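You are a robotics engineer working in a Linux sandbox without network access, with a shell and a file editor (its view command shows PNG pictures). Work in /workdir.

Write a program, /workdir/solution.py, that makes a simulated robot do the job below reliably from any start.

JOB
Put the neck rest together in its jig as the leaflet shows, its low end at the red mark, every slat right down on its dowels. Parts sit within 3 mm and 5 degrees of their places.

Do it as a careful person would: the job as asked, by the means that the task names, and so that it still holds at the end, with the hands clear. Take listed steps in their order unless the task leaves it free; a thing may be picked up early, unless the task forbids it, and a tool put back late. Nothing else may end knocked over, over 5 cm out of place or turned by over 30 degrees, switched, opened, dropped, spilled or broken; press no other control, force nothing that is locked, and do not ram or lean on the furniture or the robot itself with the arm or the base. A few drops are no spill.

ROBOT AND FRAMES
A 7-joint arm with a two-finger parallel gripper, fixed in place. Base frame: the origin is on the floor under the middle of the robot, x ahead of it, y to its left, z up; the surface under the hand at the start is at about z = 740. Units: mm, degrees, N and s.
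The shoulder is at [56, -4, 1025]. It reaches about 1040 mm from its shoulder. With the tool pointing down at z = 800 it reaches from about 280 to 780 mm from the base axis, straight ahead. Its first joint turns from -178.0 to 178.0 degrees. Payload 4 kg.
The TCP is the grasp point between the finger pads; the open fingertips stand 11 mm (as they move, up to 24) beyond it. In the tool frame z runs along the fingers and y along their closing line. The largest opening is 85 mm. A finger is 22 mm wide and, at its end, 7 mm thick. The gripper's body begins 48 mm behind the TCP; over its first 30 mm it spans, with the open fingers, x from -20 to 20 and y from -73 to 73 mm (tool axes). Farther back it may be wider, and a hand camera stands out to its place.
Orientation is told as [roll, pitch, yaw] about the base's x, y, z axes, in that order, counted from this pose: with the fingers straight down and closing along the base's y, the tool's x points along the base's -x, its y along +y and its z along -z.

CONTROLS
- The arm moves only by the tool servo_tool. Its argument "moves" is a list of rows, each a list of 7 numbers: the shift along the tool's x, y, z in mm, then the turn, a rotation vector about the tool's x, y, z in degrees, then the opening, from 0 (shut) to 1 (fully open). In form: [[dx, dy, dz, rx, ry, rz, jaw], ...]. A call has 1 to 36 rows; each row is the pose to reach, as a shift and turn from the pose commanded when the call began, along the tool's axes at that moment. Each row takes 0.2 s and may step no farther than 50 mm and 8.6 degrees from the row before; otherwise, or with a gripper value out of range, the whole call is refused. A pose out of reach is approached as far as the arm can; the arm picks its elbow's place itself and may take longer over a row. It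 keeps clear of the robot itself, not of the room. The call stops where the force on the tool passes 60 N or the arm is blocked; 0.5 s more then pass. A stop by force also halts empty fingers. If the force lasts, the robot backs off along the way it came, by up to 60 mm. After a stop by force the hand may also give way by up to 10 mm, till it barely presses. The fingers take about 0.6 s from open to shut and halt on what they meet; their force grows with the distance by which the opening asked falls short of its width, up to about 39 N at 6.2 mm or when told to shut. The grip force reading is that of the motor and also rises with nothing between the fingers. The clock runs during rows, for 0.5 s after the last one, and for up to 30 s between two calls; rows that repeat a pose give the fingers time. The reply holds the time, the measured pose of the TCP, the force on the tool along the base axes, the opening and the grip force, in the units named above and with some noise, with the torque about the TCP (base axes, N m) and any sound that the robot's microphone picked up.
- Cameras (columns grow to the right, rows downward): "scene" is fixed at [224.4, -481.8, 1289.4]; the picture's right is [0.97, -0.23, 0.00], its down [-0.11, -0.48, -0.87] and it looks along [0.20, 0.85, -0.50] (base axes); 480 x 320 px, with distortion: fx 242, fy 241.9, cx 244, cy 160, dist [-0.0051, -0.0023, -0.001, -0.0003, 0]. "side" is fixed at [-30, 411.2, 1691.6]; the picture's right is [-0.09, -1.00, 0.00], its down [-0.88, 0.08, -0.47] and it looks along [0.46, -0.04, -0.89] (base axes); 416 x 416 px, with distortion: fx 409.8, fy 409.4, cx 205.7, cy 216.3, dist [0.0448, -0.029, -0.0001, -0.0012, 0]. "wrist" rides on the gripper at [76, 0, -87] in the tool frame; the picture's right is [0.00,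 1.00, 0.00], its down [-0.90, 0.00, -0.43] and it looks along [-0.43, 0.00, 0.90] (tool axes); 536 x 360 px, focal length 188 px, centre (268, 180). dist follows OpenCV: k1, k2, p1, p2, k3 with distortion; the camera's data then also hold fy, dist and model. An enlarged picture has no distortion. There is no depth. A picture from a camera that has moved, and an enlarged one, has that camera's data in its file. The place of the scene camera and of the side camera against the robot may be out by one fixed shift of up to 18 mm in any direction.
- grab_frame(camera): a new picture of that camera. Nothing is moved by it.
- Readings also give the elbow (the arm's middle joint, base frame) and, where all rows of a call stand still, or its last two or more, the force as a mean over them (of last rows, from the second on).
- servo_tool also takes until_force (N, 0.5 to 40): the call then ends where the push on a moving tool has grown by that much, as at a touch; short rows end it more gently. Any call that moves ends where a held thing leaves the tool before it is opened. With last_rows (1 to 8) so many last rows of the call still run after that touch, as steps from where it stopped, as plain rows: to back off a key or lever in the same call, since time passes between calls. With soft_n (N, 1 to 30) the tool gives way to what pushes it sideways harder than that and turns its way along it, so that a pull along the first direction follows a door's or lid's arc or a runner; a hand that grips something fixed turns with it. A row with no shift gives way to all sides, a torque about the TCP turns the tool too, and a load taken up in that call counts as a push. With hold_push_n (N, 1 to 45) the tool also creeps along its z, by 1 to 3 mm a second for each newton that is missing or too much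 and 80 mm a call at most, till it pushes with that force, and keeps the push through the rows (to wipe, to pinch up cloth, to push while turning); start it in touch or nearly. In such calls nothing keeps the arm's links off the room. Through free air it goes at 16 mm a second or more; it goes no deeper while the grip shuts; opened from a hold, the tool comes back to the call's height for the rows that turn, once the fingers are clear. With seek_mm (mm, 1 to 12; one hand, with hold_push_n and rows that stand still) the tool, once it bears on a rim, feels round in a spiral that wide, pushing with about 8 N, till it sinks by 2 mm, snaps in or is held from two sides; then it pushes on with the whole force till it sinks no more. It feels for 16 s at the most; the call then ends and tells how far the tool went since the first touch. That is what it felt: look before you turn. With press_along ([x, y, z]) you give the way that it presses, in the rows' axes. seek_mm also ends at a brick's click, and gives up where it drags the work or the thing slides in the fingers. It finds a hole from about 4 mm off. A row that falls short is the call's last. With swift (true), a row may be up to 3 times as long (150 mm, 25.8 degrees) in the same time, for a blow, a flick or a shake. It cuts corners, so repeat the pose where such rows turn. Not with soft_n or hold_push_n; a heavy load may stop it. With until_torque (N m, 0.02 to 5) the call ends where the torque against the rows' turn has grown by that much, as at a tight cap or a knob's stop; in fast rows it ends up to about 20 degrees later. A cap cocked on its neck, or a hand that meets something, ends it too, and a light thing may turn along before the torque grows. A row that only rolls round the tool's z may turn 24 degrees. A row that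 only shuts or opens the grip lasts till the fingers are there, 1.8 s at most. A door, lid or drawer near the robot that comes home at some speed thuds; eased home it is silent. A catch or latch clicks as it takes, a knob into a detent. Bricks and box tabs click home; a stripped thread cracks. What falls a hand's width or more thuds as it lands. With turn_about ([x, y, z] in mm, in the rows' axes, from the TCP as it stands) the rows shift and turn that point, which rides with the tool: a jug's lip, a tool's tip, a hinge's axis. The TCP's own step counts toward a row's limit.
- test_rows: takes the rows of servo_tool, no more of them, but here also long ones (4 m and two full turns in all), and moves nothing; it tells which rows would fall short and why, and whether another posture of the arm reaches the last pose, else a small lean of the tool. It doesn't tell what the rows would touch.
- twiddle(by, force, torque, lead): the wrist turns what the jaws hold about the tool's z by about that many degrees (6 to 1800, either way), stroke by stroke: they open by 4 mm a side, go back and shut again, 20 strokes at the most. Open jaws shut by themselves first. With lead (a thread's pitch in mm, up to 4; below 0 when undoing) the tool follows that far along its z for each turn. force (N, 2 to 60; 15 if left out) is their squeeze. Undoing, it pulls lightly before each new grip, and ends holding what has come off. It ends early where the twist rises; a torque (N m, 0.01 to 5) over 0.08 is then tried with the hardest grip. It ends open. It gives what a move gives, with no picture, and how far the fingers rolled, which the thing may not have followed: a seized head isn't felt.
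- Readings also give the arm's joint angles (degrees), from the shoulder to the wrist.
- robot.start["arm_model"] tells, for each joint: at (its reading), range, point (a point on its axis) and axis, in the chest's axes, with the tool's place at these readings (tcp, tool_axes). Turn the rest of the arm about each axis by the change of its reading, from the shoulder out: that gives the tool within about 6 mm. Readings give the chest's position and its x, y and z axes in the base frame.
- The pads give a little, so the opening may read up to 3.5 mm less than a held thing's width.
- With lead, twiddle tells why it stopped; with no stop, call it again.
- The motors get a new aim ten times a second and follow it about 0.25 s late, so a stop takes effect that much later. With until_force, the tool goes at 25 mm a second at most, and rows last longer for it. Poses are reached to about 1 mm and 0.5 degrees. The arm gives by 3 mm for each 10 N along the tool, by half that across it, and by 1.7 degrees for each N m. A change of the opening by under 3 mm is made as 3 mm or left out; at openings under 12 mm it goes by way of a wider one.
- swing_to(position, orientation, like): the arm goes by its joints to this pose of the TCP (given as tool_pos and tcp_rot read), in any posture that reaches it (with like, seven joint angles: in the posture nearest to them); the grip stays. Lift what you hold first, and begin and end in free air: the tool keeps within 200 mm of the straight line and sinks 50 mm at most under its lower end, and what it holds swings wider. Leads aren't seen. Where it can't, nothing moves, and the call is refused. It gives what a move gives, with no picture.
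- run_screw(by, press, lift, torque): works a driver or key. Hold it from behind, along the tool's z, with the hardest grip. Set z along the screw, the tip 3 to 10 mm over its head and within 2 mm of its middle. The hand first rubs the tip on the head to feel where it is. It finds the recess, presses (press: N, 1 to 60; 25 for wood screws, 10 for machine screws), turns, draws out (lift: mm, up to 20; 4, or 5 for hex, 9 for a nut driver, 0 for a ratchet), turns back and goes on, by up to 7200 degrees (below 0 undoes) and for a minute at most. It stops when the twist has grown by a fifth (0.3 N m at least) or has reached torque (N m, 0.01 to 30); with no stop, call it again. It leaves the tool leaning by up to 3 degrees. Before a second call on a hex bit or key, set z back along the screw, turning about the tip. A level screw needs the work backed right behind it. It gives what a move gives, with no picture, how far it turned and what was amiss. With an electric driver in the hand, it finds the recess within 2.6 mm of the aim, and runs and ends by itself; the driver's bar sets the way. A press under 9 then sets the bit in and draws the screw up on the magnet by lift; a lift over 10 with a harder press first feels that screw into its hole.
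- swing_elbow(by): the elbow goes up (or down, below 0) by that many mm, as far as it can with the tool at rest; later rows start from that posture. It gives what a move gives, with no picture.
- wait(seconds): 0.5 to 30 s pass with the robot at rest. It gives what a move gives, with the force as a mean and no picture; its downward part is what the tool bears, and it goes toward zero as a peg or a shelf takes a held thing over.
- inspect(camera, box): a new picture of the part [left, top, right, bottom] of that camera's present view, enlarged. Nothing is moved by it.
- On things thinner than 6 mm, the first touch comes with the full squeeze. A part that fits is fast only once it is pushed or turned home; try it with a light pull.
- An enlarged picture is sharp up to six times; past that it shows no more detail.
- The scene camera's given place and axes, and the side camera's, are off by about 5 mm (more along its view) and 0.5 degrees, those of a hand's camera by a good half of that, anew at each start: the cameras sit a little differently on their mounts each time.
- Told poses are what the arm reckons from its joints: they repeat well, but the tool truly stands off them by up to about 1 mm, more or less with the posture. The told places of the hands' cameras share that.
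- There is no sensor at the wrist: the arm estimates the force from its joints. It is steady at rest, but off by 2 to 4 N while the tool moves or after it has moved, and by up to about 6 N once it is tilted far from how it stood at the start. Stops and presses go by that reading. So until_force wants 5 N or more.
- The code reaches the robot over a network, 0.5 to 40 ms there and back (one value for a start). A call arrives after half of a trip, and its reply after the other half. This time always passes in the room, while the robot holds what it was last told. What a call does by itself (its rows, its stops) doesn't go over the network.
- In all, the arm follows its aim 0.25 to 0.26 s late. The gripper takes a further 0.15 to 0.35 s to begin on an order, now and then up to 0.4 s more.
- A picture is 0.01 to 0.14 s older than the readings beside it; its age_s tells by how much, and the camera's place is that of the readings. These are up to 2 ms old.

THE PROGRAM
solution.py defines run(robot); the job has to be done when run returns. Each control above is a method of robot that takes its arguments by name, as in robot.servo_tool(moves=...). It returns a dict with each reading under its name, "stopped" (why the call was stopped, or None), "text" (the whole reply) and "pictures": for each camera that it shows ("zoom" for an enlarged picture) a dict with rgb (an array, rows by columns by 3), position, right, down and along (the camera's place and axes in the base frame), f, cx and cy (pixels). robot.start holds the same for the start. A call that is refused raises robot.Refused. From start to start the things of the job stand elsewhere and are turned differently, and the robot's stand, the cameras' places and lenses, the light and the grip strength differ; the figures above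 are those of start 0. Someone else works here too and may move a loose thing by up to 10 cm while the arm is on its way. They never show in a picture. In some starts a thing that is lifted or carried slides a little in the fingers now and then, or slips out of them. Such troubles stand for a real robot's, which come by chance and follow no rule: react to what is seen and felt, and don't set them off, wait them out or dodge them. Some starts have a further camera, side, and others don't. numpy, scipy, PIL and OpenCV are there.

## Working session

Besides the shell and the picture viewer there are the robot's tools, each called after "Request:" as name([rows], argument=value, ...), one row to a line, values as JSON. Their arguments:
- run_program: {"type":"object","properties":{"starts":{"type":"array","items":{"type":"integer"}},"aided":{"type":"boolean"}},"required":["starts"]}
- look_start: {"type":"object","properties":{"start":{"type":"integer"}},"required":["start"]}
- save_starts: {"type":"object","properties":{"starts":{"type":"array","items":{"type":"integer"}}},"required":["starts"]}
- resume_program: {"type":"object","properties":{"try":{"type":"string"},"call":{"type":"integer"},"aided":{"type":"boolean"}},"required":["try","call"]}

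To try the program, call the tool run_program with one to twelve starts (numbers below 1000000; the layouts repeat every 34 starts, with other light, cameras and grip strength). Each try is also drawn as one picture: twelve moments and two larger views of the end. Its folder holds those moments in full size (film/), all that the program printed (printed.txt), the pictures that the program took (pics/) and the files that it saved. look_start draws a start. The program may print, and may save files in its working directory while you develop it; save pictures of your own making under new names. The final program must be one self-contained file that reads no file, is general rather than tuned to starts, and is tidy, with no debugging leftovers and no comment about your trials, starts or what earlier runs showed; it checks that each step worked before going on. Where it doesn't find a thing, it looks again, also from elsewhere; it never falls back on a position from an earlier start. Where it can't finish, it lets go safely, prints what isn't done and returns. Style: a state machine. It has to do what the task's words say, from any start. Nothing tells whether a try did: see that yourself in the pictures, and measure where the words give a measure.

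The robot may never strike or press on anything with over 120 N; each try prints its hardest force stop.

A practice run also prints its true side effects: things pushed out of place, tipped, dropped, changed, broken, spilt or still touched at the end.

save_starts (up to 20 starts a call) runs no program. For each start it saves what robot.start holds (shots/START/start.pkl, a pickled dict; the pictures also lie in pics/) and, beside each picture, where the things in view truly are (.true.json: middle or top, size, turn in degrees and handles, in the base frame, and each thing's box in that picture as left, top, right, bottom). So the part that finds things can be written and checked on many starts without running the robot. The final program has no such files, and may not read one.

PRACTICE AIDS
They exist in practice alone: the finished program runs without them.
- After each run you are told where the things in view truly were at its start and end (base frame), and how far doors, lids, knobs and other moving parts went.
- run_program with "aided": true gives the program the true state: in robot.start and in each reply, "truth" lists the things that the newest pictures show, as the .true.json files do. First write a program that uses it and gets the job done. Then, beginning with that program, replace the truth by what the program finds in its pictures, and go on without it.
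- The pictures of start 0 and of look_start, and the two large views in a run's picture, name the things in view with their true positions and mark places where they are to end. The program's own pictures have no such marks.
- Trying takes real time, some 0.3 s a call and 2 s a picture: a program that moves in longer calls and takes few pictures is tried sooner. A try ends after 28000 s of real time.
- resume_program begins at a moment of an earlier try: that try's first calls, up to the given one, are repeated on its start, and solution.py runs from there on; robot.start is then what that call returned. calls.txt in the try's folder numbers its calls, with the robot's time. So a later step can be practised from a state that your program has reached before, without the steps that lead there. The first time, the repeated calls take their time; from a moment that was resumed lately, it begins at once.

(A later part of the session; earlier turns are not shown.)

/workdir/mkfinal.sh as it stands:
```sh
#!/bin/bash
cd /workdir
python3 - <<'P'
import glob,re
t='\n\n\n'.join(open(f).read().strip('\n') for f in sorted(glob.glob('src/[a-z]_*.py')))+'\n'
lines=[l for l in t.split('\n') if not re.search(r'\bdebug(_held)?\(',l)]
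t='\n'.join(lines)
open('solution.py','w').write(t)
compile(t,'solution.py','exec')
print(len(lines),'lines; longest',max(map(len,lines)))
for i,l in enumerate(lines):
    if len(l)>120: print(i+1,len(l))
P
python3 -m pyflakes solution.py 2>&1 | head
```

```bash
cd /workdir; grep -o "('[a-z]*'" dev/resume_main.py | tr '\n' ' '; echo; grep -E "TROUBLE|fell short|== step|put down|route|straight|set " runs/055_start385/debug.txt | cut -c1-190 | sed -n 17,52p
```

```text
('stretcher' ('stretcher' ('cheek' ('cheek' ('pale' ('dark' ('pale' ('pale' ('pale' 
[159] TROUBLE take the part does not lie in the fingers as planned  time: 670.3 | tool_pos: [460.5, 250.4, 802.1] | tcp_rot: [-4.9, 9.2, 131.1] | contact_force: [-0.5, 0.8, 2.3] | mean force
[167] == step 4 pale [458.92 248.34 772.52] roll 6.16 hand [-7.26  0.   31.25] [ 0.31 -0.   -0.95] 39.0 4.07 True 0 0
[167] route 10.0 0.0 33 34
[187] TROUBLE press the part is not right down in its place  time: 743.4 | tool_pos: [458.5, 257.1, 828.4] | tcp_rot: [-4.7, 18.1, 133.3] | contact_force: [-0.4, 0.7, 0.4] | mean force: [-0.
[195] == step 3 cheek [476.33 407.35 753.41] roll 3.25 hand [17.6   0.   59.22] [ 0.31 -0.   -0.95] 30.0 0.03 True 0 0
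[203] TROUBLE take a move fell short  time: 803.0 | tool_pos: [495.7, 423.3, 811.3] | tcp_rot: [-3.5, 13.0, -135.8] | contact_force: [-19.1, -22.4, 13.6] | mean force: [-19.36, -22.36, 13.4]
[203] put down at [ 13.25 180.   -12.  ] 0.0 0.0
[204] fell short time: 810.2 | tool_pos: [464.1, 506.5, 828.0] | tcp_rot: [-0.2, 22.6, -135.6] | contact_force: [-0.4, 0.0, -2.2] | mean force: [-0.49, 0.24, -2.05] | moment: [0.35, 0.04, 0.
[205] route 6.0 4.0 4 9
[208] set [55.4, 44.0, 4.2, 90.3, -1.0, 27.3, -7.0]
[217] == step 3 cheek [444.89 239.79 769.03] roll -2.77 hand [-7.26  0.   27.75] [ 0.31 -0.   -0.95] 39.0 1.72 False 0 0
[219] TROUBLE approach the part is no longer where it was seen  time: 868.5 | tool_pos: [475.5, 170.4, 907.9] | tcp_rot: [2.8, 29.1, -59.1] | contact_force: [0.3, 0.3, 2.5] | mean force: [0.
[221] route 14.0 0.0 31 37
[228] route 5.0 0.0 19 23
[232] == step 2 cheek [211.41 626.5  749.7 ] roll -90.0 hand [ -7.58 -18.36  80.9 ] [ 0.14  0.93 -0.35] 18.0 21.17 False -90 0
[232] route 4.0 4.0 29 29
[241] put down at [-31.75 390.   -12.  ] 0.0 0.0
[241] route 4.0 4.0 22 22
[244] set [8.4, 86.8, -65.6, 92.6, -6.7, 24.7, 128.2]
[248] route 15.0 0.0 42 46
[255] == step 2 cheek [420.67 464.16 739.7 ] roll 0.0 hand [17.6   0.   59.22] [ 0.31 -0.   -0.95] 30.0 0.44 True 0 0
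[267] route 16.0 4.0 20 24
[276] == step 3 cheek [437.7  380.   775.82] roll -19.42 hand [-7.26  0.   27.75] [ 0.31 -0.   -0.95] 39.0 1.43 False 0 0
[278] TROUBLE approach the part is no longer where it was seen  time: 1094.8 | tool_pos: [416.4, 434.0, 921.8] | tcp_rot: [19.6, 9.6, 179.3] | contact_force: [-2.8, 0.1, 1.1] | mean force: [
[286] == step 3 cheek [474.86 342.92 776.28] roll -6.82 hand [-7.26  0.   31.25] [ 0.31 -0.   -0.95] 39.0 2.06 False 0 0
[297] put down at [ 15. 225. -12.] 0.0 0.0
[300] set [63.1, 47.3, 8.2, 94.0, -6.2, 21.0, -7.9]
[309] == step 3 cheek [247.96 589.36 739.7 ] roll 0.0 hand [17.6   0.   59.22] [ 0.31 -0.   -0.95] 30.0 0.45 True 0 0
[327] == step 4 pale [399.55 506.49 739.7 ] roll -0.0 hand [ 7.26 -0.   27.75] [-0.31  0.   -0.95] 39.0 1.59 True 0 0
[338] TROUBLE insert the part slipped out of the fingers  time: 1244.9 | tool_pos: [393.8, 500.2, 825.7] | tcp_rot: [-0.3, 18.1, -135.4] | contact_force: [-0.4, -0.2, 1.6] | moment: [0.25, 0
[345] == step 4 pale [399.26 507.98 739.7 ] roll 0.0 hand [ 7.26 -0.   31.25] [-0.31  0.   -0.95] 39.0 2.7 True 0 0
[370] == step 5 dark [316.88 581.33 739.7 ] roll 0.0 hand [-7.26  0.   27.75] [ 0.31 -0.   -0.95] 39.0 1.67 True 0 0
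[391] == step 6 pale [397.5  582.41 739.7 ] roll -0.0 hand [-7.26  0.   27.75] [ 0.31 -0.   -0.95] 39.0 1.67 True 0 0
[399] route 10.0 6.0 22 26
[411] == step 7 pale [739.   158.97 739.7 ] roll -0.0 hand [-7.26  0.   27.75] [ 0.31 -0.   -0.95] 33.0 4.99 True 0 0
[422] TROUBLE insert the part slipped out of the fingers  time: 1409.9 | tool_pos: [678.5, 200.1, 864.0] | tcp_rot: [-6.2, 17.4, -161.3] | contact_force: [-0.3, 0.5, 0.7] | moment: [0.11, 0.
```

```bash
cd /workdir; ./mkfinal.sh; grep -cE "debug|truth|pickle|open\(" solution.py; cp solution.py final_056.py; cp -r src src_bak_056; diff final_044.py solution.py | grep -c '^[<>]'
```

```text
1837 lines; longest 120
python3.13: No module named pyflakes
0
33
```

Request:
run_program(starts=[1020,1021,1022,1023,1024,1025,1026,1027,1028,1029,1030,1031])

```text
start 1020: the program ran to its end; ended at 478 s after 266 calls; force stops 0; side effects: none; picture: runs/056_start1020/film.png
truly, at the start (base frame, mm): notched stretcher middle [443.0, 486.0, 754.0], turned -137.0 degrees; notched stretcher middle [354.0, 466.0, 754.0], turned 45.0 degrees; dowelled cheek middle [291.0, 624.0, 793.0], turned -45.0 degrees; dowelled cheek middle [170.0, 617.0, 793.0], turned -49.0 degrees; pale drilled slat middle [661.0, 178.0, 747.0], turned 49.0 degrees; dark drilled slat middle [766.0, 35.0, 747.0], turned 44.0 degrees; pale drilled slat middle [719.0, 152.0, 747.0], turned 44.0 degrees; pale drilled slat middle [712.0, 61.0, 747.0], turned 46.0 degrees; pale drilled slat middle [344.0, 536.0, 747.0], turned -133.0 degrees; dark drilled slat middle [268.0, 538.0, 747.0], turned 45.0 degrees; pale drilled slat middle [877.0, 36.0, 747.0], turned 34.0 degrees; leaflet middle [776.0, 554.0, 873.0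], turned -48.0 degrees
truly, at the end (base frame, mm): notched stretcher middle [562.0, 350.0, 766.0], turned 135.0 degrees; notched stretcher middle [464.0, 251.0, 766.0], turned -45.0 degrees; dowelled cheek middle [584.0, 230.0, 805.0], turned -45.0 degrees; dowelled cheek middle [443.0, 372.0, 805.0], turned -45.0 degrees; pale drilled slat middle [431.0, 218.0, 793.0], turned -45.0 degrees; dark drilled slat middle [566.0, 354.0, 847.0], turned -45.0 degrees; pale drilled slat middle [485.0, 273.0, 807.0], turned -45.0 degrees; pale drilled slat middle [538.0, 326.0, 835.0], turned -45.0 degrees; pale drilled slat middle [511.0, 299.0, 820.0], turned 135.0 degrees; dark drilled slat middle [458.0, 246.0, 798.0], turned -45.0 degrees; pale drilled slat middle [595.0, 383.0, 851.0], turned -45.0 degrees

start 1021: the program ran to its end; ended at 588 s after 292 calls; force stops 0; side effects: none; picture: runs/056_start1021/film.png
truly, at the start (base frame, mm): notched stretcher middle [476.0, 372.0, 754.0], turned 1.0 degrees; notched stretcher middle [552.0, 406.0, 754.0], turned 0.0 degrees; dowelled cheek middle [493.0, 592.0, 793.0], turned -94.0 degrees; dowelled cheek middle [598.0, 665.0, 793.0], turned -92.0 degrees; pale drilled slat middle [516.0, 18.0, 747.0], turned -4.0 degrees; dark drilled slat middle [520.0, -167.0, 747.0], turned 0.0 degrees; pale drilled slat middle [553.0, -45.0, 747.0], turned 2.0 degrees; pale drilled slat middle [480.0, -105.0, 747.0], turned 2.0 degrees; pale drilled slat middle [509.0, 486.0, 747.0], turned 0.0 degrees; dark drilled slat middle [520.0, 541.0, 747.0], turned 0.0 degrees; pale drilled slat middle [650.0, -272.0, 747.0], turned 21.0 degrees
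truly, at the end (base frame, mm): notched stretcher middle [595.0, 200.0, 766.0], turned 90.0 degrees; notched stretcher middle [455.0, 200.0, 766.0], turned 90.0 degrees; dowelled cheek middle [524.0, 100.0, 805.0], turned -90.0 degrees; dowelled cheek middle [524.0, 300.0, 805.0], turned -90.0 degrees; pale drilled slat middle [408.0, 201.0, 793.0], turned 90.0 degrees; dark drilled slat middle [598.0, 200.0, 847.0], turned 90.0 degrees; pale drilled slat middle [485.0, 200.0, 807.0], turned -90.0 degrees; pale drilled slat middle [640.0, 200.0, 851.0], turned 90.0 degrees; pale drilled slat middle [559.0, 200.0, 835.0], turned -90.0 degrees; dark drilled slat middle [447.0, 200.0, 798.0], turned 90.0 degrees; pale drilled slat middle [522.0, 200.0, 820.0], turned -90.0 degrees; leaflet middle [873.0, 242.0, 873.0], turned -98.0 degrees
In state 'carry_aside': the part slipped out of the fingers

start 1022: the program ran to its end; ended at 528 s after 277 calls; force stops 0; side effects: none; picture: runs/056_start1022/film.png
truly, at the start (base frame, mm): notched stretcher middle [296.0, 485.0, 754.0], turned 50.0 degrees; notched stretcher middle [241.0, 494.0, 754.0], turned 45.0 degrees; dowelled cheek middle [136.0, 617.0, 793.0], turned -44.0 degrees; dowelled cheek middle [69.0, 679.0, 793.0], turned -61.0 degrees; pale drilled slat middle [510.0, 182.0, 747.0], turned 36.0 degrees; dark drilled slat middle [705.0, 108.0, 747.0], turned 37.0 degrees; pale drilled slat middle [579.0, 156.0, 747.0], turned 45.0 degrees; pale drilled slat middle [589.0, 94.0, 747.0], turned 43.0 degrees; pale drilled slat middle [259.0, 588.0, 747.0], turned 50.0 degrees; dark drilled slat middle [168.0, 585.0, 747.0], turned 45.0 degrees; pale drilled slat middle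 [719.0, -7.0, 747.0], turned -124.0 degrees; leaflet middle [678.0, 558.0, 873.0], turned -45.0 degrees
truly, at the end (base frame, mm): notched stretcher middle [456.0, 385.0, 766.0], turned -45.0 degrees; notched stretcher middle [357.0, 286.0, 766.0], turned -45.0 degrees; dowelled cheek middle [477.0, 264.0, 805.0], turned -45.0 degrees; dowelled cheek middle [336.0, 406.0, 805.0], turned -45.0 degrees; pale drilled slat middle [324.0, 252.0, 793.0], turned -45.0 degrees; dark drilled slat middle [352.0, 280.0, 798.0], turned -45.0 degrees; pale drilled slat middle [378.0, 307.0, 807.0], turned -45.0 degrees; pale drilled slat middle [431.0, 359.0, 835.0], turned -45.0 degrees; pale drilled slat middle [405.0, 333.0, 820.0], turned -45.0 degrees; dark drilled slat middle [459.0, 387.0, 847.0], turned -45.0 degrees; pale drilled slat middle [488.0, 417.0, 851.0], turned 135.0 degrees; leaflet middle [678.0, 558.0, 873.0], turned -45.0 degrees

start 1023: the program ran to its end; ended at 670 s after 329 calls; force stops 0; side effects: none; picture: runs/056_start1023/film.png
truly, at the start (base frame, mm): notched stretcher middle [355.0, 459.0, 754.0], turned 41.0 degrees; notched stretcher middle [289.0, 469.0, 754.0], turned -136.0 degrees; dowelled cheek middle [179.0, 590.0, 793.0], turned -46.0 degrees; dowelled cheek middle [192.0, 734.0, 793.0], turned -51.0 degrees; pale drilled slat middle [615.0, 207.0, 747.0], turned -133.0 degrees; dark drilled slat middle [758.0, 67.0, 747.0], turned -130.0 degrees; pale drilled slat middle [640.0, 157.0, 747.0], turned 45.0 degrees; pale drilled slat middle [748.0, 185.0, 747.0], turned 41.0 degrees; pale drilled slat middle [260.0, 528.0, 747.0], turned 47.0 degrees; dark drilled slat middle [233.0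, 574.0, 747.0], turned 45.0 degrees; pale drilled slat middle [835.0, 25.0, 747.0], turned 46.0 degrees
truly, at the end (base frame, mm): notched stretcher middle [527.0, 385.0, 766.0], turned -45.0 degrees; notched stretcher middle [428.0, 287.0, 766.0], turned 135.0 degrees; dowelled cheek middle [549.0, 265.0, 805.0], turned -45.0 degrees; dowelled cheek middle [407.0, 407.0, 805.0], turned -45.0 degrees; pale drilled slat middle [396.0, 253.0, 793.0], turned 135.0 degrees; dark drilled slat middle [423.0, 281.0, 798.0], turned 135.0 degrees; pale drilled slat middle [450.0, 308.0, 807.0], turned -45.0 degrees; pale drilled slat middle [476.0, 334.0, 820.0], turned -45.0 degrees; pale drilled slat middle [503.0, 360.0, 835.0], turned -45.0 degrees; dark drilled slat middle [530.0, 389.0, 847.0], turned -45.0 degrees; pale drilled slat middle [560.0, 418.0, 851.0], turned -45.0 degrees
In state 'insert': the part slipped out of the fingers
In state 'insert': the part slipped out of the fingers

start 1024: the program ran to its end; ended at 641 s after 312 calls; force stops 0; side effects: none; picture: runs/056_start1024/film.png
truly, at the start (base frame, mm): notched stretcher middle [321.0, 511.0, 754.0], turned 41.0 degrees; notched stretcher middle [293.0, 559.0, 754.0], turned 49.0 degrees; dowelled cheek middle [183.0, 668.0, 793.0], turned -41.0 degrees; dowelled cheek middle [153.0, 744.0, 793.0], turned -40.0 degrees; pale drilled slat middle [630.0, 279.0, 747.0], turned 44.0 degrees; dark drilled slat middle [715.0, 142.0, 747.0], turned 43.0 degrees; pale drilled slat middle [628.0, 198.0, 747.0], turned 47.0 degrees; pale drilled slat middle [623.0, 121.0, 747.0], turned 44.0 degrees; pale drilled slat middle [312.0, 649.0, 747.0], turned 43.0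 degrees; dark drilled slat middle [197.0, 609.0, 747.0], turned 45.0 degrees; pale drilled slat middle [796.0, 72.0, 747.0], turned 30.0 degrees
truly, at the end (base frame, mm): notched stretcher middle [491.0, 421.0, 766.0], turned -45.0 degrees; notched stretcher middle [393.0, 322.0, 766.0], turned -45.0 degrees; dowelled cheek middle [513.0, 301.0, 805.0], turned -45.0 degrees; dowelled cheek middle [371.0, 442.0, 805.0], turned -45.0 degrees; pale drilled slat middle [360.0, 289.0, 793.0], turned -45.0 degrees; dark drilled slat middle [387.0, 317.0, 798.0], turned -45.0 degrees; pale drilled slat middle [441.0, 370.0, 820.0], turned -45.0 degrees; pale drilled slat middle [467.0, 396.0, 835.0], turned -45.0 degrees; pale drilled slat middle [524.0, 453.0, 851.0], turned -45.0 degrees; dark drilled slat middle [495.0, 424.0, 847.0], turned -45.0 degrees; pale drilled slat middle [415.0, 344.0, 807.0], turned -45.0 degrees; leaflet middle [669.0, 607.0, 873.0], turned -47.0 degrees
In state 'approach': the part is no longer where it was seen
In state 'insert': the part slipped out of the fingers

start 1025: the program ran to its end; ended at 604 s after 298 calls; force stops 0; side effects: none; picture: runs/056_start1025/film.png
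truly, at the start (base frame, mm): notched stretcher middle [430.0, 16.0, 754.0], turned 0.0 degrees; notched stretcher middle [435.0, 69.0, 754.0], turned -1.0 degrees; dowelled cheek middle [425.0, 240.0, 793.0], turned -88.0 degrees; dowelled cheek middle [461.0, 314.0, 793.0], turned -84.0 degrees; pale drilled slat middle [429.0, -333.0, 747.0], turned -4.0 degrees; dark drilled slat middle [437.0, -515.0, 747.0], turned 178.0 degrees; pale drilled slat middle [499.0, -406.0, 747.0], turned 2.0 degrees; pale drilled slat middle [470.0, -458.0, 747.0], turned 0.0 degrees; pale drilled slat middle [457.0, 128.0, 747.0], turned -2.0 degrees; dark drilled slat middle [470.0, 191.0, 747.0], turned 0.0 degrees; pale drilled slat middle [433.0, -628.0, 747.0], turned 20.0 degrees
truly, at the end (base frame, mm): notched stretcher middle [545.0, -150.0, 766.0], turned -90.0 degrees; notched stretcher middle [405.0, -150.0, 766.0], turned -90.0 degrees; dowelled cheek middle [474.0, -50.0, 805.0], turned -90.0 degrees; dowelled cheek middle [474.0, -250.0, 805.0], turned -90.0 degrees; pale drilled slat middle [358.0, -150.0, 793.0], turned -90.0 degrees; dark drilled slat middle [397.0, -150.0, 798.0], turned 90.0 degrees; pale drilled slat middle [435.0, -150.0, 807.0], turned 90.0 degrees; pale drilled slat middle [472.0, -150.0, 820.0], turned 90.0 degrees; pale drilled slat middle [509.0, -150.0, 835.0], turned 90.0 degrees; dark drilled slat middle [548.0, -150.0, 847.0], turned -90.0 degrees; pale drilled slat middle [589.0, -151.0, 851.0], turned -90.0 degrees
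In state 'approach': the part is no longer where it was seen

start 1026: the program ran to its end; ended at 583 s after 299 calls; force stops 0; side effects: none; picture: runs/056_start1026/film.png
truly, at the start (base frame, mm): notched stretcher middle [490.0, 522.0, 754.0], turned 39.0 degrees; notched stretcher middle [389.0, 526.0, 754.0], turned 45.0 degrees; dowelled cheek middle [255.0, 590.0, 793.0], turned -46.0 degrees; dowelled cheek middle [284.0, 698.0, 793.0], turned -40.0 degrees; pale drilled slat middle [657.0, 192.0, 747.0], turned 50.0 degrees; dark drilled slat middle [824.0, 101.0, 747.0], turned 43.0 degrees; pale drilled slat middle [729.0, 164.0, 747.0], turned 47.0 degrees; pale drilled slat middle [776.0, 132.0, 747.0], turned 47.0 degrees; pale drilled slat middle [359.0, 560.0, 747.0], turned 43.0 degrees; dark drilled slat middle [303.0, 574.0, 747.0], turned 45.0 degrees; pale drilled slat middle [921.0, 59.0, 747.0], turned -134.0 degrees
truly, at the end (base frame, mm): notched stretcher middle [597.0, 386.0, 766.0], turned -45.0 degrees; notched stretcher middle [498.0, 287.0, 766.0], turned -45.0 degrees; dowelled cheek middle [618.0, 265.0, 805.0], turned -45.0 degrees; dowelled cheek middle [477.0, 407.0, 805.0], turned -45.0 degrees; pale drilled slat middle [465.0, 254.0, 793.0], turned -45.0 degrees; dark drilled slat middle [492.0, 281.0, 798.0], turned -45.0 degrees; pale drilled slat middle [519.0, 308.0, 807.0], turned -45.0 degrees; pale drilled slat middle [546.0, 335.0, 820.0], turned -45.0 degrees; pale drilled slat middle [572.0, 361.0, 835.0], turned -45.0 degrees; dark drilled slat middle [600.0, 388.0, 847.0], turned -45.0 degrees; pale drilled slat middle [629.0, 418.0, 851.0], turned 135.0 degrees
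In state 'insert': the part slipped out of the fingers

start 1027: the program ran to its end; ended at 502 s after 269 calls; force stops 0; side effects: none; picture: runs/056_start1027/film.png
truly, at the start (base frame, mm): notched stretcher middle [469.0, 178.0, 754.0], turned -6.0 degrees; notched stretcher middle [457.0, 223.0, 754.0], turned 0.0 degrees; dowelled cheek middle [466.0, 402.0, 793.0], turned -87.0 degrees; dowelled cheek middle [457.0, 468.0, 793.0], turned -86.0 degrees; pale drilled slat middle [452.0, -199.0, 747.0], turned -2.0 degrees; dark drilled slat middle [455.0, -363.0, 747.0], turned -1.0 degrees; pale drilled slat middle [456.0, -262.0, 747.0], turned 1.0 degrees; pale drilled slat middle [470.0, -308.0, 747.0], turned 0.0 degrees; pale drilled slat middle [437.0, 269.0, 747.0], turned -1.0 degrees; dark drilled slat middle [446.0, 344.0, 747.0], turned 3.0 degrees; pale drilled slat middle [503.0, -462.0, 747.0], turned -19.0 degrees; leaflet middle [852.0, 62.0, 873.0], turned -94.0 degrees
truly, at the end (base frame, mm): notched stretcher middle [545.0, 0.0, 766.0], turned -90.0 degrees; notched stretcher middle [405.0, -1.0, 766.0], turned -90.0 degrees; dowelled cheek middle [475.0, -100.0, 805.0], turned -90.0 degrees; dowelled cheek middle [476.0, 100.0, 805.0], turned -90.0 degrees; pale drilled slat middle [359.0, -1.0, 793.0], turned 90.0 degrees; dark drilled slat middle [398.0, -1.0, 798.0], turned -90.0 degrees; pale drilled slat middle [591.0, 0.0, 851.0], turned -90.0 degrees; pale drilled slat middle [510.0, -1.0, 835.0], turned -90.0 degrees; pale drilled slat middle [473.0, 0.0, 820.0], turned -90.0 degrees; dark drilled slat middle [550.0, 0.0, 847.0], turned -90.0 degrees; pale drilled slat middle [436.0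, 0.0, 807.0], turned -90.0 degrees

start 1028: the program ran to its end; ended at 649 s after 316 calls; force stops 0; side effects: none; picture: runs/056_start1028/film.png
truly, at the start (base frame, mm): notched stretcher middle [473.0, 76.0, 754.0], turned -1.0 degrees; notched stretcher middle [442.0, 115.0, 754.0], turned 0.0 degrees; dowelled cheek middle [464.0, 290.0, 793.0], turned -86.0 degrees; dowelled cheek middle [530.0, 353.0, 793.0], turned -90.0 degrees; pale drilled slat middle [474.0, -274.0, 747.0], turned 174.0 degrees; dark drilled slat middle [489.0, -464.0, 747.0], turned 2.0 degrees; pale drilled slat middle [571.0, -346.0, 747.0], turned 5.0 degrees; pale drilled slat middle [445.0, -408.0, 747.0], turned 1.0 degrees; pale drilled slat middle [442.0, 179.0, 747.0], turned 5.0 degrees; dark drilled slat middle [470.0, 241.0, 747.0], turned 0.0 degrees; pale drilled slat middle [531.0, -590.0, 747.0], turned 18.0 degrees
truly, at the end (base frame, mm): notched stretcher middle [545.0, -100.0, 766.0], turned -90.0 degrees; notched stretcher middle [405.0, -100.0, 766.0], turned -90.0 degrees; dowelled cheek middle [474.0, -200.0, 805.0], turned -90.0 degrees; dowelled cheek middle [474.0, 0.0, 805.0], turned -90.0 degrees; pale drilled slat middle [358.0, -99.0, 793.0], turned 90.0 degrees; dark drilled slat middle [397.0, -100.0, 798.0], turned -90.0 degrees; pale drilled slat middle [435.0, -100.0, 807.0], turned 90.0 degrees; pale drilled slat middle [472.0, -99.0, 820.0], turned -90.0 degrees; pale drilled slat middle [509.0, -100.0, 835.0], turned 90.0 degrees; dark drilled slat middle [549.0, -100.0, 847.0], turned -90.0 degrees; pale drilled slat middle [590.0, -100.0, 851.0], turned -90.0 degrees
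In state 'approach': the part is no longer where it was seen
In state 'take': the part slipped out of the fingers

start 1029: the program ran to its end; ended at 529 s after 277 calls; force stops 0; side effects: none; picture: runs/056_start1029/film.png
truly, at the start (base frame, mm): notched stretcher middle [253.0, 519.0, 754.0], turned 43.0 degrees; notched stretcher middle [213.0, 541.0, 754.0], turned 42.0 degrees; dowelled cheek middle [122.0, 685.0, 793.0], turned -44.0 degrees; dowelled cheek middle [167.0, 787.0, 793.0], turned -44.0 degrees; pale drilled slat middle [552.0, 298.0, 747.0], turned 45.0 degrees; dark drilled slat middle [707.0, 199.0, 747.0], turned 45.0 degrees; pale drilled slat middle [582.0, 226.0, 747.0], turned 47.0 degrees; pale drilled slat middle [626.0, 198.0, 747.0], turned 46.0 degrees; pale drilled slat middle [194.0, 608.0, 747.0], turned 46.0 degrees; dark drilled slat middle [146.0, 638.0, 747.0], turned 45.0 degrees; pale drilled slat middle [723.0, 85.0, 747.0], turned 32.0 degrees
truly, at the end (base frame, mm): notched stretcher middle [456.0, 456.0, 766.0], turned 135.0 degrees; notched stretcher middle [357.0, 357.0, 766.0], turned 135.0 degrees; dowelled cheek middle [478.0, 336.0, 805.0], turned -45.0 degrees; dowelled cheek middle [336.0, 477.0, 805.0], turned -45.0 degrees; pale drilled slat middle [325.0, 324.0, 793.0], turned 135.0 degrees; dark drilled slat middle [352.0, 352.0, 798.0], turned 135.0 degrees; pale drilled slat middle [432.0, 431.0, 835.0], turned 135.0 degrees; pale drilled slat middle [489.0, 489.0, 851.0], turned 135.0 degrees; pale drilled slat middle [405.0, 405.0, 820.0], turned 135.0 degrees; dark drilled slat middle [460.0, 460.0, 847.0], turned 135.0 degrees; pale drilled slat middle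 [379.0, 379.0, 807.0], turned 135.0 degrees
In state 'approach': the part is no longer where it was seen

start 1030: the program ran to its end; ended at 562 s after 282 calls; force stops 0; side effects: none; picture: runs/056_start1030/film.png
truly, at the start (base frame, mm): notched stretcher middle [419.0, 29.0, 754.0], turned -3.0 degrees; notched stretcher middle [487.0, 78.0, 754.0], turned -3.0 degrees; dowelled cheek middle [470.0, 244.0, 793.0], turned -87.0 degrees; dowelled cheek middle [471.0, 338.0, 793.0], turned -98.0 degrees; pale drilled slat middle [502.0, -326.0, 747.0], turned -167.0 degrees; dark drilled slat middle [510.0, -544.0, 747.0], turned -6.0 degrees; pale drilled slat middle [534.0, -410.0, 747.0], turned 0.0 degrees; pale drilled slat middle [498.0, -457.0, 747.0], turned -1.0 degrees; pale drilled slat middle [474.0, 126.0, 747.0], turned 1.0 degrees; dark drilled slat middle [443.0, 189.0, 747.0], turned -177.0 degrees; pale drilled slat middle [433.0, -618.0, 747.0], turned 2.0 degrees
truly, at the end (base frame, mm): notched stretcher middle [545.0, -151.0, 766.0], turned -90.0 degrees; notched stretcher middle [405.0, -151.0, 766.0], turned -90.0 degrees; dowelled cheek middle [475.0, -51.0, 805.0], turned -90.0 degrees; dowelled cheek middle [475.0, -251.0, 805.0], turned -90.0 degrees; pale drilled slat middle [359.0, -151.0, 793.0], turned 90.0 degrees; dark drilled slat middle [398.0, -151.0, 798.0], turned 90.0 degrees; pale drilled slat middle [473.0, -151.0, 820.0], turned 90.0 degrees; pale drilled slat middle [510.0, -151.0, 835.0], turned 90.0 degrees; pale drilled slat middle [590.0, -151.0, 851.0], turned -90.0 degrees; dark drilled slat middle [549.0, -151.0, 847.0], turned 90.0 degrees; pale drilled slat middle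 [436.0, -151.0, 807.0], turned 90.0 degrees; leaflet middle [796.0, -123.0, 873.0], turned -100.0 degrees
In state 'insert': the part slipped out of the fingers

start 1031: the program ran to its end; ended at 502 s after 269 calls; force stops 0; side effects: none; picture: runs/056_start1031/film.png
truly, at the start (base frame, mm): notched stretcher middle [428.0, 464.0, 754.0], turned 40.0 degrees; notched stretcher middle [407.0, 517.0, 754.0], turned -138.0 degrees; dowelled cheek middle [266.0, 612.0, 793.0], turned -42.0 degrees; dowelled cheek middle [213.0, 681.0, 793.0], turned -30.0 degrees; pale drilled slat middle [731.0, 263.0, 747.0], turned -127.0 degrees; dark drilled slat middle [789.0, 64.0, 747.0], turned 47.0 degrees; pale drilled slat middle [739.0, 159.0, 747.0], turned 45.0 degrees; pale drilled slat middle [762.0, 115.0, 747.0], turned 45.0 degrees; pale drilled slat middle [398.0, 582.0, 747.0], turned 45.0 degrees; dark drilled slat middle [318.0, 581.0, 747.0], turned 48.0 degrees; pale drilled slat middle [910.0, 99.0, 747.0], turned 41.0 degrees
truly, at the end (base frame, mm): notched stretcher middle [598.0, 386.0, 766.0], turned -45.0 degrees; notched stretcher middle [499.0, 287.0, 766.0], turned 135.0 degrees; dowelled cheek middle [477.0, 407.0, 805.0], turned -45.0 degrees; dowelled cheek middle [619.0, 266.0, 805.0], turned -45.0 degrees; pale drilled slat middle [466.0, 254.0, 793.0], turned 135.0 degrees; dark drilled slat middle [600.0, 389.0, 847.0], turned -45.0 degrees; pale drilled slat middle [547.0, 335.0, 820.0], turned -45.0 degrees; pale drilled slat middle [573.0, 361.0, 835.0], turned -45.0 degrees; pale drilled slat middle [521.0, 308.0, 807.0], turned -45.0 degrees; dark drilled slat middle [493.0, 281.0,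 798.0], turned -45.0 degrees; pale drilled slat middle [630.0, 418.0, 851.0], turned -45.0 degrees
```

Request:
run_program(starts=[1032,1033,1034,1035,1036,1037,1038,1039,1040,1041,1042])

```text
start 1032: the program ran to its end; ended at 513 s after 274 calls; force stops 0; side effects: none; picture: runs/057_start1032/film.png
truly, at the start (base frame, mm): notched stretcher middle [344.0, 459.0, 754.0], turned 38.0 degrees; notched stretcher middle [290.0, 486.0, 754.0], turned 45.0 degrees; dowelled cheek middle [220.0, 635.0, 793.0], turned -43.0 degrees; dowelled cheek middle [132.0, 676.0, 793.0], turned -61.0 degrees; pale drilled slat middle [549.0, 146.0, 747.0], turned 46.0 degrees; dark drilled slat middle [729.0, 66.0, 747.0], turned 46.0 degrees; pale drilled slat middle [614.0, 121.0, 747.0], turned 45.0 degrees; pale drilled slat middle [676.0, 98.0, 747.0], turned 46.0 degrees; pale drilled slat middle [218.0, 487.0, 747.0], turned 44.0 degrees; dark drilled slat middle [179.0, 530.0, 747.0], turned 45.0 degrees; pale drilled slat middle [747.0, -49.0, 747.0], turned 37.0 degrees
truly, at the end (base frame, mm): notched stretcher middle [492.0, 350.0, 766.0], turned -45.0 degrees; notched stretcher middle [393.0, 251.0, 766.0], turned -45.0 degrees; dowelled cheek middle [513.0, 230.0, 805.0], turned -45.0 degrees; dowelled cheek middle [372.0, 372.0, 805.0], turned -45.0 degrees; pale drilled slat middle [360.0, 219.0, 793.0], turned -45.0 degrees; dark drilled slat middle [388.0, 246.0, 798.0], turned -45.0 degrees; pale drilled slat middle [415.0, 273.0, 807.0], turned -45.0 degrees; pale drilled slat middle [440.0, 300.0, 820.0], turned -45.0 degrees; pale drilled slat middle [524.0, 383.0, 851.0], turned -45.0 degrees; dark drilled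 slat middle [495.0, 354.0, 847.0], turned -45.0 degrees; pale drilled slat middle [467.0, 326.0, 835.0], turned -45.0 degrees

start 1033: the program ran to its end; ended at 659 s after 319 calls; force stops 0; side effects: none; picture: runs/057_start1033/film.png
truly, at the start (base frame, mm): notched stretcher middle [255.0, 507.0, 754.0], turned 53.0 degrees; notched stretcher middle [241.0, 565.0, 754.0], turned 45.0 degrees; dowelled cheek middle [110.0, 669.0, 793.0], turned -44.0 degrees; dowelled cheek middle [97.0, 793.0, 793.0], turned -67.0 degrees; pale drilled slat middle [539.0, 259.0, 747.0], turned 46.0 degrees; dark drilled slat middle [694.0, 174.0, 747.0], turned 45.0 degrees; pale drilled slat middle [606.0, 259.0, 747.0], turned 45.0 degrees; pale drilled slat middle [654.0, 228.0, 747.0], turned 47.0 degrees; pale drilled slat middle [188.0, 587.0, 747.0], turned 42.0 degrees; dark drilled slat middle [124.0, 620.0, 747.0], turned 45.0 degrees; pale drilled slat middle [746.0, 89.0, 747.0], turned -132.0 degrees
truly, at the end (base frame, mm): notched stretcher middle [456.0, 456.0, 766.0], turned 135.0 degrees; notched stretcher middle [357.0, 357.0, 766.0], turned 135.0 degrees; dowelled cheek middle [478.0, 336.0, 805.0], turned -45.0 degrees; dowelled cheek middle [337.0, 478.0, 805.0], turned -45.0 degrees; pale drilled slat middle [325.0, 324.0, 793.0], turned 135.0 degrees; dark drilled slat middle [353.0, 352.0, 798.0], turned 135.0 degrees; pale drilled slat middle [380.0, 379.0, 807.0], turned 135.0 degrees; pale drilled slat middle [405.0, 405.0, 820.0], turned 135.0 degrees; pale drilled slat middle [432.0, 431.0, 835.0], turned 135.0 degrees; dark drilled slat middle [460.0, 459.0, 847.0], turned 135.0 degrees; pale drilled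 slat middle [489.0, 488.0, 851.0], turned -45.0 degrees
In state 'insert': the part slipped out of the fingers

start 1034: the program ran to its end; ended at 506 s after 268 calls; force stops 0; side effects: none; picture: runs/057_start1034/film.png
truly, at the start (base frame, mm): notched stretcher middle [420.0, 70.0, 754.0], turned 3.0 degrees; notched stretcher middle [470.0, 129.0, 754.0], turned 0.0 degrees; dowelled cheek middle [477.0, 300.0, 793.0], turned -90.0 degrees; dowelled cheek middle [567.0, 340.0, 793.0], turned -92.0 degrees; pale drilled slat middle [540.0, -296.0, 747.0], turned 0.0 degrees; dark drilled slat middle [484.0, -473.0, 747.0], turned 3.0 degrees; pale drilled slat middle [477.0, -347.0, 747.0], turned -2.0 degrees; pale drilled slat middle [502.0, -412.0, 747.0], turned 176.0 degrees; pale drilled slat middle [523.0, 171.0, 747.0], turned -179.0 degrees; dark drilled slat middle [537.0, 255.0, 747.0], turned -2.0 degrees; pale drilled slat middle [503.0, -554.0, 747.0], turned 11.0 degrees
truly, at the end (base frame, mm): notched stretcher middle [545.0, -101.0, 766.0], turned -90.0 degrees; notched stretcher middle [405.0, -100.0, 766.0], turned -90.0 degrees; dowelled cheek middle [476.0, -201.0, 805.0], turned -90.0 degrees; dowelled cheek middle [476.0, -1.0, 805.0], turned -90.0 degrees; pale drilled slat middle [359.0, -101.0, 793.0], turned -90.0 degrees; dark drilled slat middle [398.0, -101.0, 798.0], turned -90.0 degrees; pale drilled slat middle [436.0, -100.0, 807.0], turned 90.0 degrees; pale drilled slat middle [473.0, -100.0, 820.0], turned -90.0 degrees; pale drilled slat middle [591.0, -101.0, 851.0], turned 90.0 degrees; dark drilled slat middle [550.0, -100.0, 847.0], turned -90.0 degrees; pale drilled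 slat middle [510.0, -100.0, 835.0], turned 90.0 degrees

start 1035: the program ran to its end; ended at 519 s after 278 calls; force stops 0; side effects: none; picture: runs/057_start1035/film.png
truly, at the start (base frame, mm): notched stretcher middle [426.0, 69.0, 754.0], turned 5.0 degrees; notched stretcher middle [471.0, 113.0, 754.0], turned 0.0 degrees; dowelled cheek middle [512.0, 292.0, 793.0], turned -86.0 degrees; dowelled cheek middle [444.0, 375.0, 793.0], turned -76.0 degrees; pale drilled slat middle [466.0, -289.0, 747.0], turned 2.0 degrees; dark drilled slat middle [510.0, -482.0, 747.0], turned -4.0 degrees; pale drilled slat middle [458.0, -349.0, 747.0], turned -2.0 degrees; pale drilled slat middle [501.0, -413.0, 747.0], turned 2.0 degrees; pale drilled slat middle [470.0, 183.0, 747.0], turned 0.0 degrees; dark drilled slat middle [435.0, 230.0, 747.0], turned 0.0 degrees; pale drilled slat middle [535.0, -555.0, 747.0], turned -1.0 degrees
truly, at the end (base frame, mm): notched stretcher middle [545.0, -100.0, 766.0], turned -90.0 degrees; notched stretcher middle [405.0, -100.0, 766.0], turned -90.0 degrees; dowelled cheek middle [474.0, -200.0, 805.0], turned -90.0 degrees; dowelled cheek middle [475.0, 0.0, 805.0], turned -90.0 degrees; pale drilled slat middle [358.0, -100.0, 793.0], turned -90.0 degrees; dark drilled slat middle [397.0, -100.0, 798.0], turned -90.0 degrees; pale drilled slat middle [435.0, -100.0, 807.0], turned 90.0 degrees; pale drilled slat middle [472.0, -100.0, 820.0], turned 90.0 degrees; pale drilled slat middle [590.0, -101.0, 851.0], turned -90.0 degrees; dark drilled slat middle [549.0, -101.0, 847.0], turned -90.0 degrees; pale drilled slat middle [509.0, -100.0, 835.0], turned 90.0 degrees

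start 1036: the program ran to its end; ended at 509 s after 266 calls; force stops 0; side effects: none; picture: runs/057_start1036/film.png
truly, at the start (base frame, mm): notched stretcher middle [244.0, 515.0, 754.0], turned -142.0 degrees; notched stretcher middle [16.0, 773.0, 754.0], turned 28.0 degrees; dowelled cheek middle [115.0, 670.0, 793.0], turned -42.0 degrees; dowelled cheek middle [35.0, 681.0, 793.0], turned -46.0 degrees; pale drilled slat middle [472.0, 215.0, 747.0], turned 36.0 degrees; dark drilled slat middle [649.0, 111.0, 747.0], turned 43.0 degrees; pale drilled slat middle [560.0, 201.0, 747.0], turned 44.0 degrees; pale drilled slat middle [568.0, 125.0, 747.0], turned 47.0 degrees; pale drilled slat middle [161.0, 512.0, 747.0], turned 46.0 degrees; dark drilled slat middle [209.0, 655.0, 747.0], turned 49.0 degrees; pale drilled slat middle [646.0, 29.0, 747.0], turned 44.0 degrees
truly, at the end (base frame, mm): notched stretcher middle [421.0, 421.0, 766.0], turned -45.0 degrees; notched stretcher middle [322.0, 322.0, 766.0], turned 135.0 degrees; dowelled cheek middle [300.0, 442.0, 805.0], turned -45.0 degrees; dowelled cheek middle [442.0, 301.0, 805.0], turned -45.0 degrees; pale drilled slat middle [289.0, 290.0, 793.0], turned 135.0 degrees; dark drilled slat middle [424.0, 424.0, 847.0], turned 135.0 degrees; pale drilled slat middle [453.0, 454.0, 851.0], turned 135.0 degrees; pale drilled slat middle [396.0, 396.0, 835.0], turned 135.0 degrees; pale drilled slat middle [343.0, 344.0, 807.0], turned 135.0 degrees; dark drilled slat middle [316.0, 317.0, 798.0], turned 135.0 degrees; pale drilled slat middle [370.0, 370.0, 820.0], turned 135.0 degrees; leaflet middle [628.0, 522.0, 873.0], turned -47.0 degrees

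start 1037: the program ran to its end; ended at 509 s after 279 calls; force stops 0; side effects: none; picture: runs/057_start1037/film.png
truly, at the start (base frame, mm): notched stretcher middle [390.0, 572.0, 754.0], turned -135.0 degrees; notched stretcher middle [391.0, 644.0, 754.0], turned -141.0 degrees; dowelled cheek middle [195.0, 682.0, 793.0], turned -45.0 degrees; dowelled cheek middle [194.0, 796.0, 793.0], turned -62.0 degrees; pale drilled slat middle [582.0, 241.0, 747.0], turned -129.0 degrees; dark drilled slat middle [713.0, 117.0, 747.0], turned 44.0 degrees; pale drilled slat middle [665.0, 241.0, 747.0], turned 45.0 degrees; pale drilled slat middle [699.0, 201.0, 747.0], turned 48.0 degrees; pale drilled slat middle [263.0, 596.0, 747.0], turned 46.0 degrees; dark drilled slat middle [247.0, 661.0, 747.0], turned 49.0 degrees; pale drilled slat middle [854.0, 156.0, 747.0], turned 47.0 degrees
truly, at the end (base frame, mm): notched stretcher middle [527.0, 456.0, 766.0], turned 135.0 degrees; notched stretcher middle [428.0, 357.0, 766.0], turned 135.0 degrees; dowelled cheek middle [549.0, 336.0, 805.0], turned -45.0 degrees; dowelled cheek middle [407.0, 477.0, 805.0], turned -45.0 degrees; pale drilled slat middle [396.0, 324.0, 793.0], turned 135.0 degrees; dark drilled slat middle [531.0, 459.0, 847.0], turned -45.0 degrees; pale drilled slat middle [450.0, 378.0, 807.0], turned -45.0 degrees; pale drilled slat middle [503.0, 431.0, 835.0], turned -45.0 degrees; pale drilled slat middle [476.0, 405.0, 820.0], turned -45.0 degrees; dark drilled slat middle [423.0, 351.0, 798.0], turned -45.0 degrees; pale drilled slat middle [560.0, 488.0, 851.0], turned -45.0 degrees

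start 1038: the program ran to its end; ended at 534 s after 277 calls; force stops 0; side effects: none; picture: runs/057_start1038/film.png
truly, at the start (base frame, mm): notched stretcher middle [437.0, 27.0, 754.0], turned 9.0 degrees; notched stretcher middle [449.0, 92.0, 754.0], turned 0.0 degrees; dowelled cheek middle [520.0, 255.0, 793.0], turned -89.0 degrees; dowelled cheek middle [505.0, 309.0, 793.0], turned -89.0 degrees; pale drilled slat middle [490.0, -328.0, 747.0], turned 7.0 degrees; dark drilled slat middle [466.0, -527.0, 747.0], turned 4.0 degrees; pale drilled slat middle [474.0, -402.0, 747.0], turned -1.0 degrees; pale drilled slat middle [488.0, -462.0, 747.0], turned -3.0 degrees; pale drilled slat middle [441.0, 139.0, 747.0], turned -2.0 degrees; dark drilled slat middle [463.0, 207.0, 747.0], turned -1.0 degrees; pale drilled slat middle [492.0, -582.0, 747.0], turned 0.0 degrees; leaflet middle [782.0, -52.0, 873.0], turned -108.0 degrees
truly, at the end (base frame, mm): notched stretcher middle [545.0, -150.0, 766.0], turned -90.0 degrees; notched stretcher middle [405.0, -151.0, 766.0], turned -90.0 degrees; dowelled cheek middle [475.0, -51.0, 805.0], turned -90.0 degrees; dowelled cheek middle [475.0, -251.0, 805.0], turned -90.0 degrees; pale drilled slat middle [358.0, -151.0, 793.0], turned -90.0 degrees; dark drilled slat middle [397.0, -151.0, 798.0], turned 90.0 degrees; pale drilled slat middle [435.0, -151.0, 807.0], turned 90.0 degrees; pale drilled slat middle [473.0, -150.0, 820.0], turned 90.0 degrees; pale drilled slat middle [591.0, -151.0, 851.0], turned -90.0 degrees; dark drilled slat middle [549.0, -150.0, 847.0], turned -90.0 degrees; pale drilled slat middle [510.0, -151.0, 835.0], turned 90.0 degrees

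start 1039: the program ran to its end; ended at 526 s after 278 calls; force stops 0; side effects: none; picture: runs/057_start1039/film.png
truly, at the start (base frame, mm): notched stretcher middle [332.0, 440.0, 754.0], turned 48.0 degrees; notched stretcher middle [263.0, 447.0, 754.0], turned 47.0 degrees; dowelled cheek middle [141.0, 561.0, 793.0], turned -45.0 degrees; dowelled cheek middle [79.0, 610.0, 793.0], turned -56.0 degrees; pale drilled slat middle [567.0, 163.0, 747.0], turned 40.0 degrees; dark drilled slat middle [692.0, 9.0, 747.0], turned 56.0 degrees; pale drilled slat middle [611.0, 119.0, 747.0], turned 44.0 degrees; pale drilled slat middle [650.0, 71.0, 747.0], turned 46.0 degrees; pale drilled slat middle [240.0, 499.0, 747.0], turned 41.0 degrees; dark drilled slat middle [215.0, 577.0, 747.0], turned 45.0 degrees; pale drilled slat middle [823.0, -12.0, 747.0], turned 55.0 degrees; leaflet middle [640.0, 551.0, 873.0], turned -46.0 degrees
truly, at the end (base frame, mm): notched stretcher middle [491.0, 350.0, 766.0], turned -45.0 degrees; notched stretcher middle [393.0, 251.0, 766.0], turned -45.0 degrees; dowelled cheek middle [513.0, 230.0, 805.0], turned -45.0 degrees; dowelled cheek middle [371.0, 371.0, 805.0], turned -45.0 degrees; pale drilled slat middle [360.0, 218.0, 793.0], turned -45.0 degrees; dark drilled slat middle [494.0, 353.0, 847.0], turned -45.0 degrees; pale drilled slat middle [414.0, 272.0, 807.0], turned -45.0 degrees; pale drilled slat middle [441.0, 298.0, 820.0], turned -45.0 degrees; pale drilled slat middle [466.0, 325.0, 835.0], turned -45.0 degrees; dark drilled slat middle [388.0, 245.0, 798.0], turned -45.0 degrees; pale drilled slat middle [524.0, 383.0, 851.0], turned -45.0 degrees; leaflet middle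 [640.0, 551.0, 873.0], turned -46.0 degrees

start 1040: the program ran to its end; ended at 505 s after 264 calls; force stops 0; side effects: none; picture: runs/057_start1040/film.png
truly, at the start (base frame, mm): notched stretcher middle [239.0, 487.0, 754.0], turned 42.0 degrees; notched stretcher middle [199.0, 521.0, 754.0], turned 47.0 degrees; dowelled cheek middle [86.0, 642.0, 793.0], turned -45.0 degrees; dowelled cheek middle [9.0, 662.0, 793.0], turned -47.0 degrees; pale drilled slat middle [517.0, 243.0, 747.0], turned 50.0 degrees; dark drilled slat middle [654.0, 112.0, 747.0], turned 54.0 degrees; pale drilled slat middle [573.0, 208.0, 747.0], turned 47.0 degrees; pale drilled slat middle [585.0, 150.0, 747.0], turned 45.0 degrees; pale drilled slat middle [150.0, 557.0, 747.0], turned 48.0 degrees; dark drilled slat middle [122.0, 610.0, 747.0], turned 46.0 degrees; pale drilled slat middle [719.0, 66.0, 747.0], turned 42.0 degrees
truly, at the end (base frame, mm): notched stretcher middle [421.0, 421.0, 766.0], turned 135.0 degrees; notched stretcher middle [322.0, 322.0, 766.0], turned 135.0 degrees; dowelled cheek middle [443.0, 301.0, 805.0], turned -45.0 degrees; dowelled cheek middle [301.0, 442.0, 805.0], turned -45.0 degrees; pale drilled slat middle [289.0, 289.0, 793.0], turned 135.0 degrees; dark drilled slat middle [424.0, 424.0, 847.0], turned 135.0 degrees; pale drilled slat middle [454.0, 454.0, 851.0], turned 135.0 degrees; pale drilled slat middle [396.0, 396.0, 835.0], turned 135.0 degrees; pale drilled slat middle [344.0, 344.0, 807.0], turned 135.0 degrees; dark drilled slat middle [317.0, 317.0, 798.0], turned 135.0 degrees; pale drilled slat middle [370.0, 370.0, 820.0], turned 135.0 degrees; leaflet middle [568.0,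 578.0, 873.0], turned -50.0 degrees

start 1041: the program ran to its end; ended at 484 s after 266 calls; force stops 0; side effects: none; picture: runs/057_start1041/film.png
truly, at the start (base frame, mm): notched stretcher middle [372.0, 480.0, 754.0], turned 39.0 degrees; notched stretcher middle [326.0, 527.0, 754.0], turned 49.0 degrees; dowelled cheek middle [231.0, 652.0, 793.0], turned -48.0 degrees; dowelled cheek middle [219.0, 767.0, 793.0], turned -30.0 degrees; pale drilled slat middle [639.0, 216.0, 747.0], turned 45.0 degrees; dark drilled slat middle [815.0, 109.0, 747.0], turned 46.0 degrees; pale drilled slat middle [691.0, 195.0, 747.0], turned 42.0 degrees; pale drilled slat middle [720.0, 142.0, 747.0], turned 46.0 degrees; pale drilled slat middle [273.0, 544.0, 747.0], turned 46.0 degrees; dark drilled slat middle [265.0, 615.0, 747.0], turned 44.0 degrees; pale drilled slat middle [812.0, 23.0, 747.0], turned 48.0 degrees
truly, at the end (base frame, mm): notched stretcher middle [562.0, 421.0, 766.0], turned -45.0 degrees; notched stretcher middle [463.0, 322.0, 766.0], turned -45.0 degrees; dowelled cheek middle [583.0, 300.0, 805.0], turned -45.0 degrees; dowelled cheek middle [442.0, 442.0, 805.0], turned -45.0 degrees; pale drilled slat middle [430.0, 289.0, 793.0], turned -45.0 degrees; dark drilled slat middle [565.0, 424.0, 847.0], turned -45.0 degrees; pale drilled slat middle [485.0, 343.0, 807.0], turned -45.0 degrees; pale drilled slat middle [537.0, 396.0, 835.0], turned -45.0 degrees; pale drilled slat middle [511.0, 370.0, 820.0], turned -45.0 degrees; dark drilled slat middle [457.0, 317.0, 798.0], turned -45.0 degrees; pale drilled slat middle [594.0, 453.0, 851.0], turned -45.0 degrees

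start 1042: the program ran to its end; ended at 534 s after 280 calls; force stops 0; side effects: none; picture: runs/057_start1042/film.png
truly, at the start (base frame, mm): notched stretcher middle [249.0, 424.0, 754.0], turned 55.0 degrees; notched stretcher middle [241.0, 494.0, 754.0], turned 45.0 degrees; dowelled cheek middle [122.0, 616.0, 793.0], turned -48.0 degrees; dowelled cheek middle [100.0, 669.0, 793.0], turned -47.0 degrees; pale drilled slat middle [530.0, 194.0, 747.0], turned 48.0 degrees; dark drilled slat middle [657.0, 53.0, 747.0], turned 47.0 degrees; pale drilled slat middle [586.0, 150.0, 747.0], turned 45.0 degrees; pale drilled slat middle [627.0, 114.0, 747.0], turned 43.0 degrees; pale drilled slat middle [187.0, 511.0, 747.0], turned 40.0 degrees; dark drilled slat middle [162.0, 573.0, 747.0], turned 45.0 degrees; pale drilled slat middle [707.0, -11.0, 747.0], turned 35.0 degrees
truly, at the end (base frame, mm): notched stretcher middle [456.0, 386.0, 766.0], turned -45.0 degrees; notched stretcher middle [357.0, 287.0, 766.0], turned -45.0 degrees; dowelled cheek middle [478.0, 266.0, 805.0], turned -45.0 degrees; dowelled cheek middle [336.0, 407.0, 805.0], turned -45.0 degrees; pale drilled slat middle [325.0, 254.0, 793.0], turned -45.0 degrees; dark drilled slat middle [460.0, 389.0, 847.0], turned -45.0 degrees; pale drilled slat middle [489.0, 419.0, 851.0], turned -45.0 degrees; pale drilled slat middle [379.0, 309.0, 807.0], turned -45.0 degrees; pale drilled slat middle [431.0, 361.0, 835.0], turned -45.0 degrees; dark drilled slat middle [352.0, 281.0, 798.0], turned -45.0 degrees; pale drilled slat middle [405.0, 335.0, 820.0], turned -45.0 degrees; leaflet middle [621.0, 570.0, 873.0], turned -27.0 degrees
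In state 'approach': the part is no longer where it was seen
```

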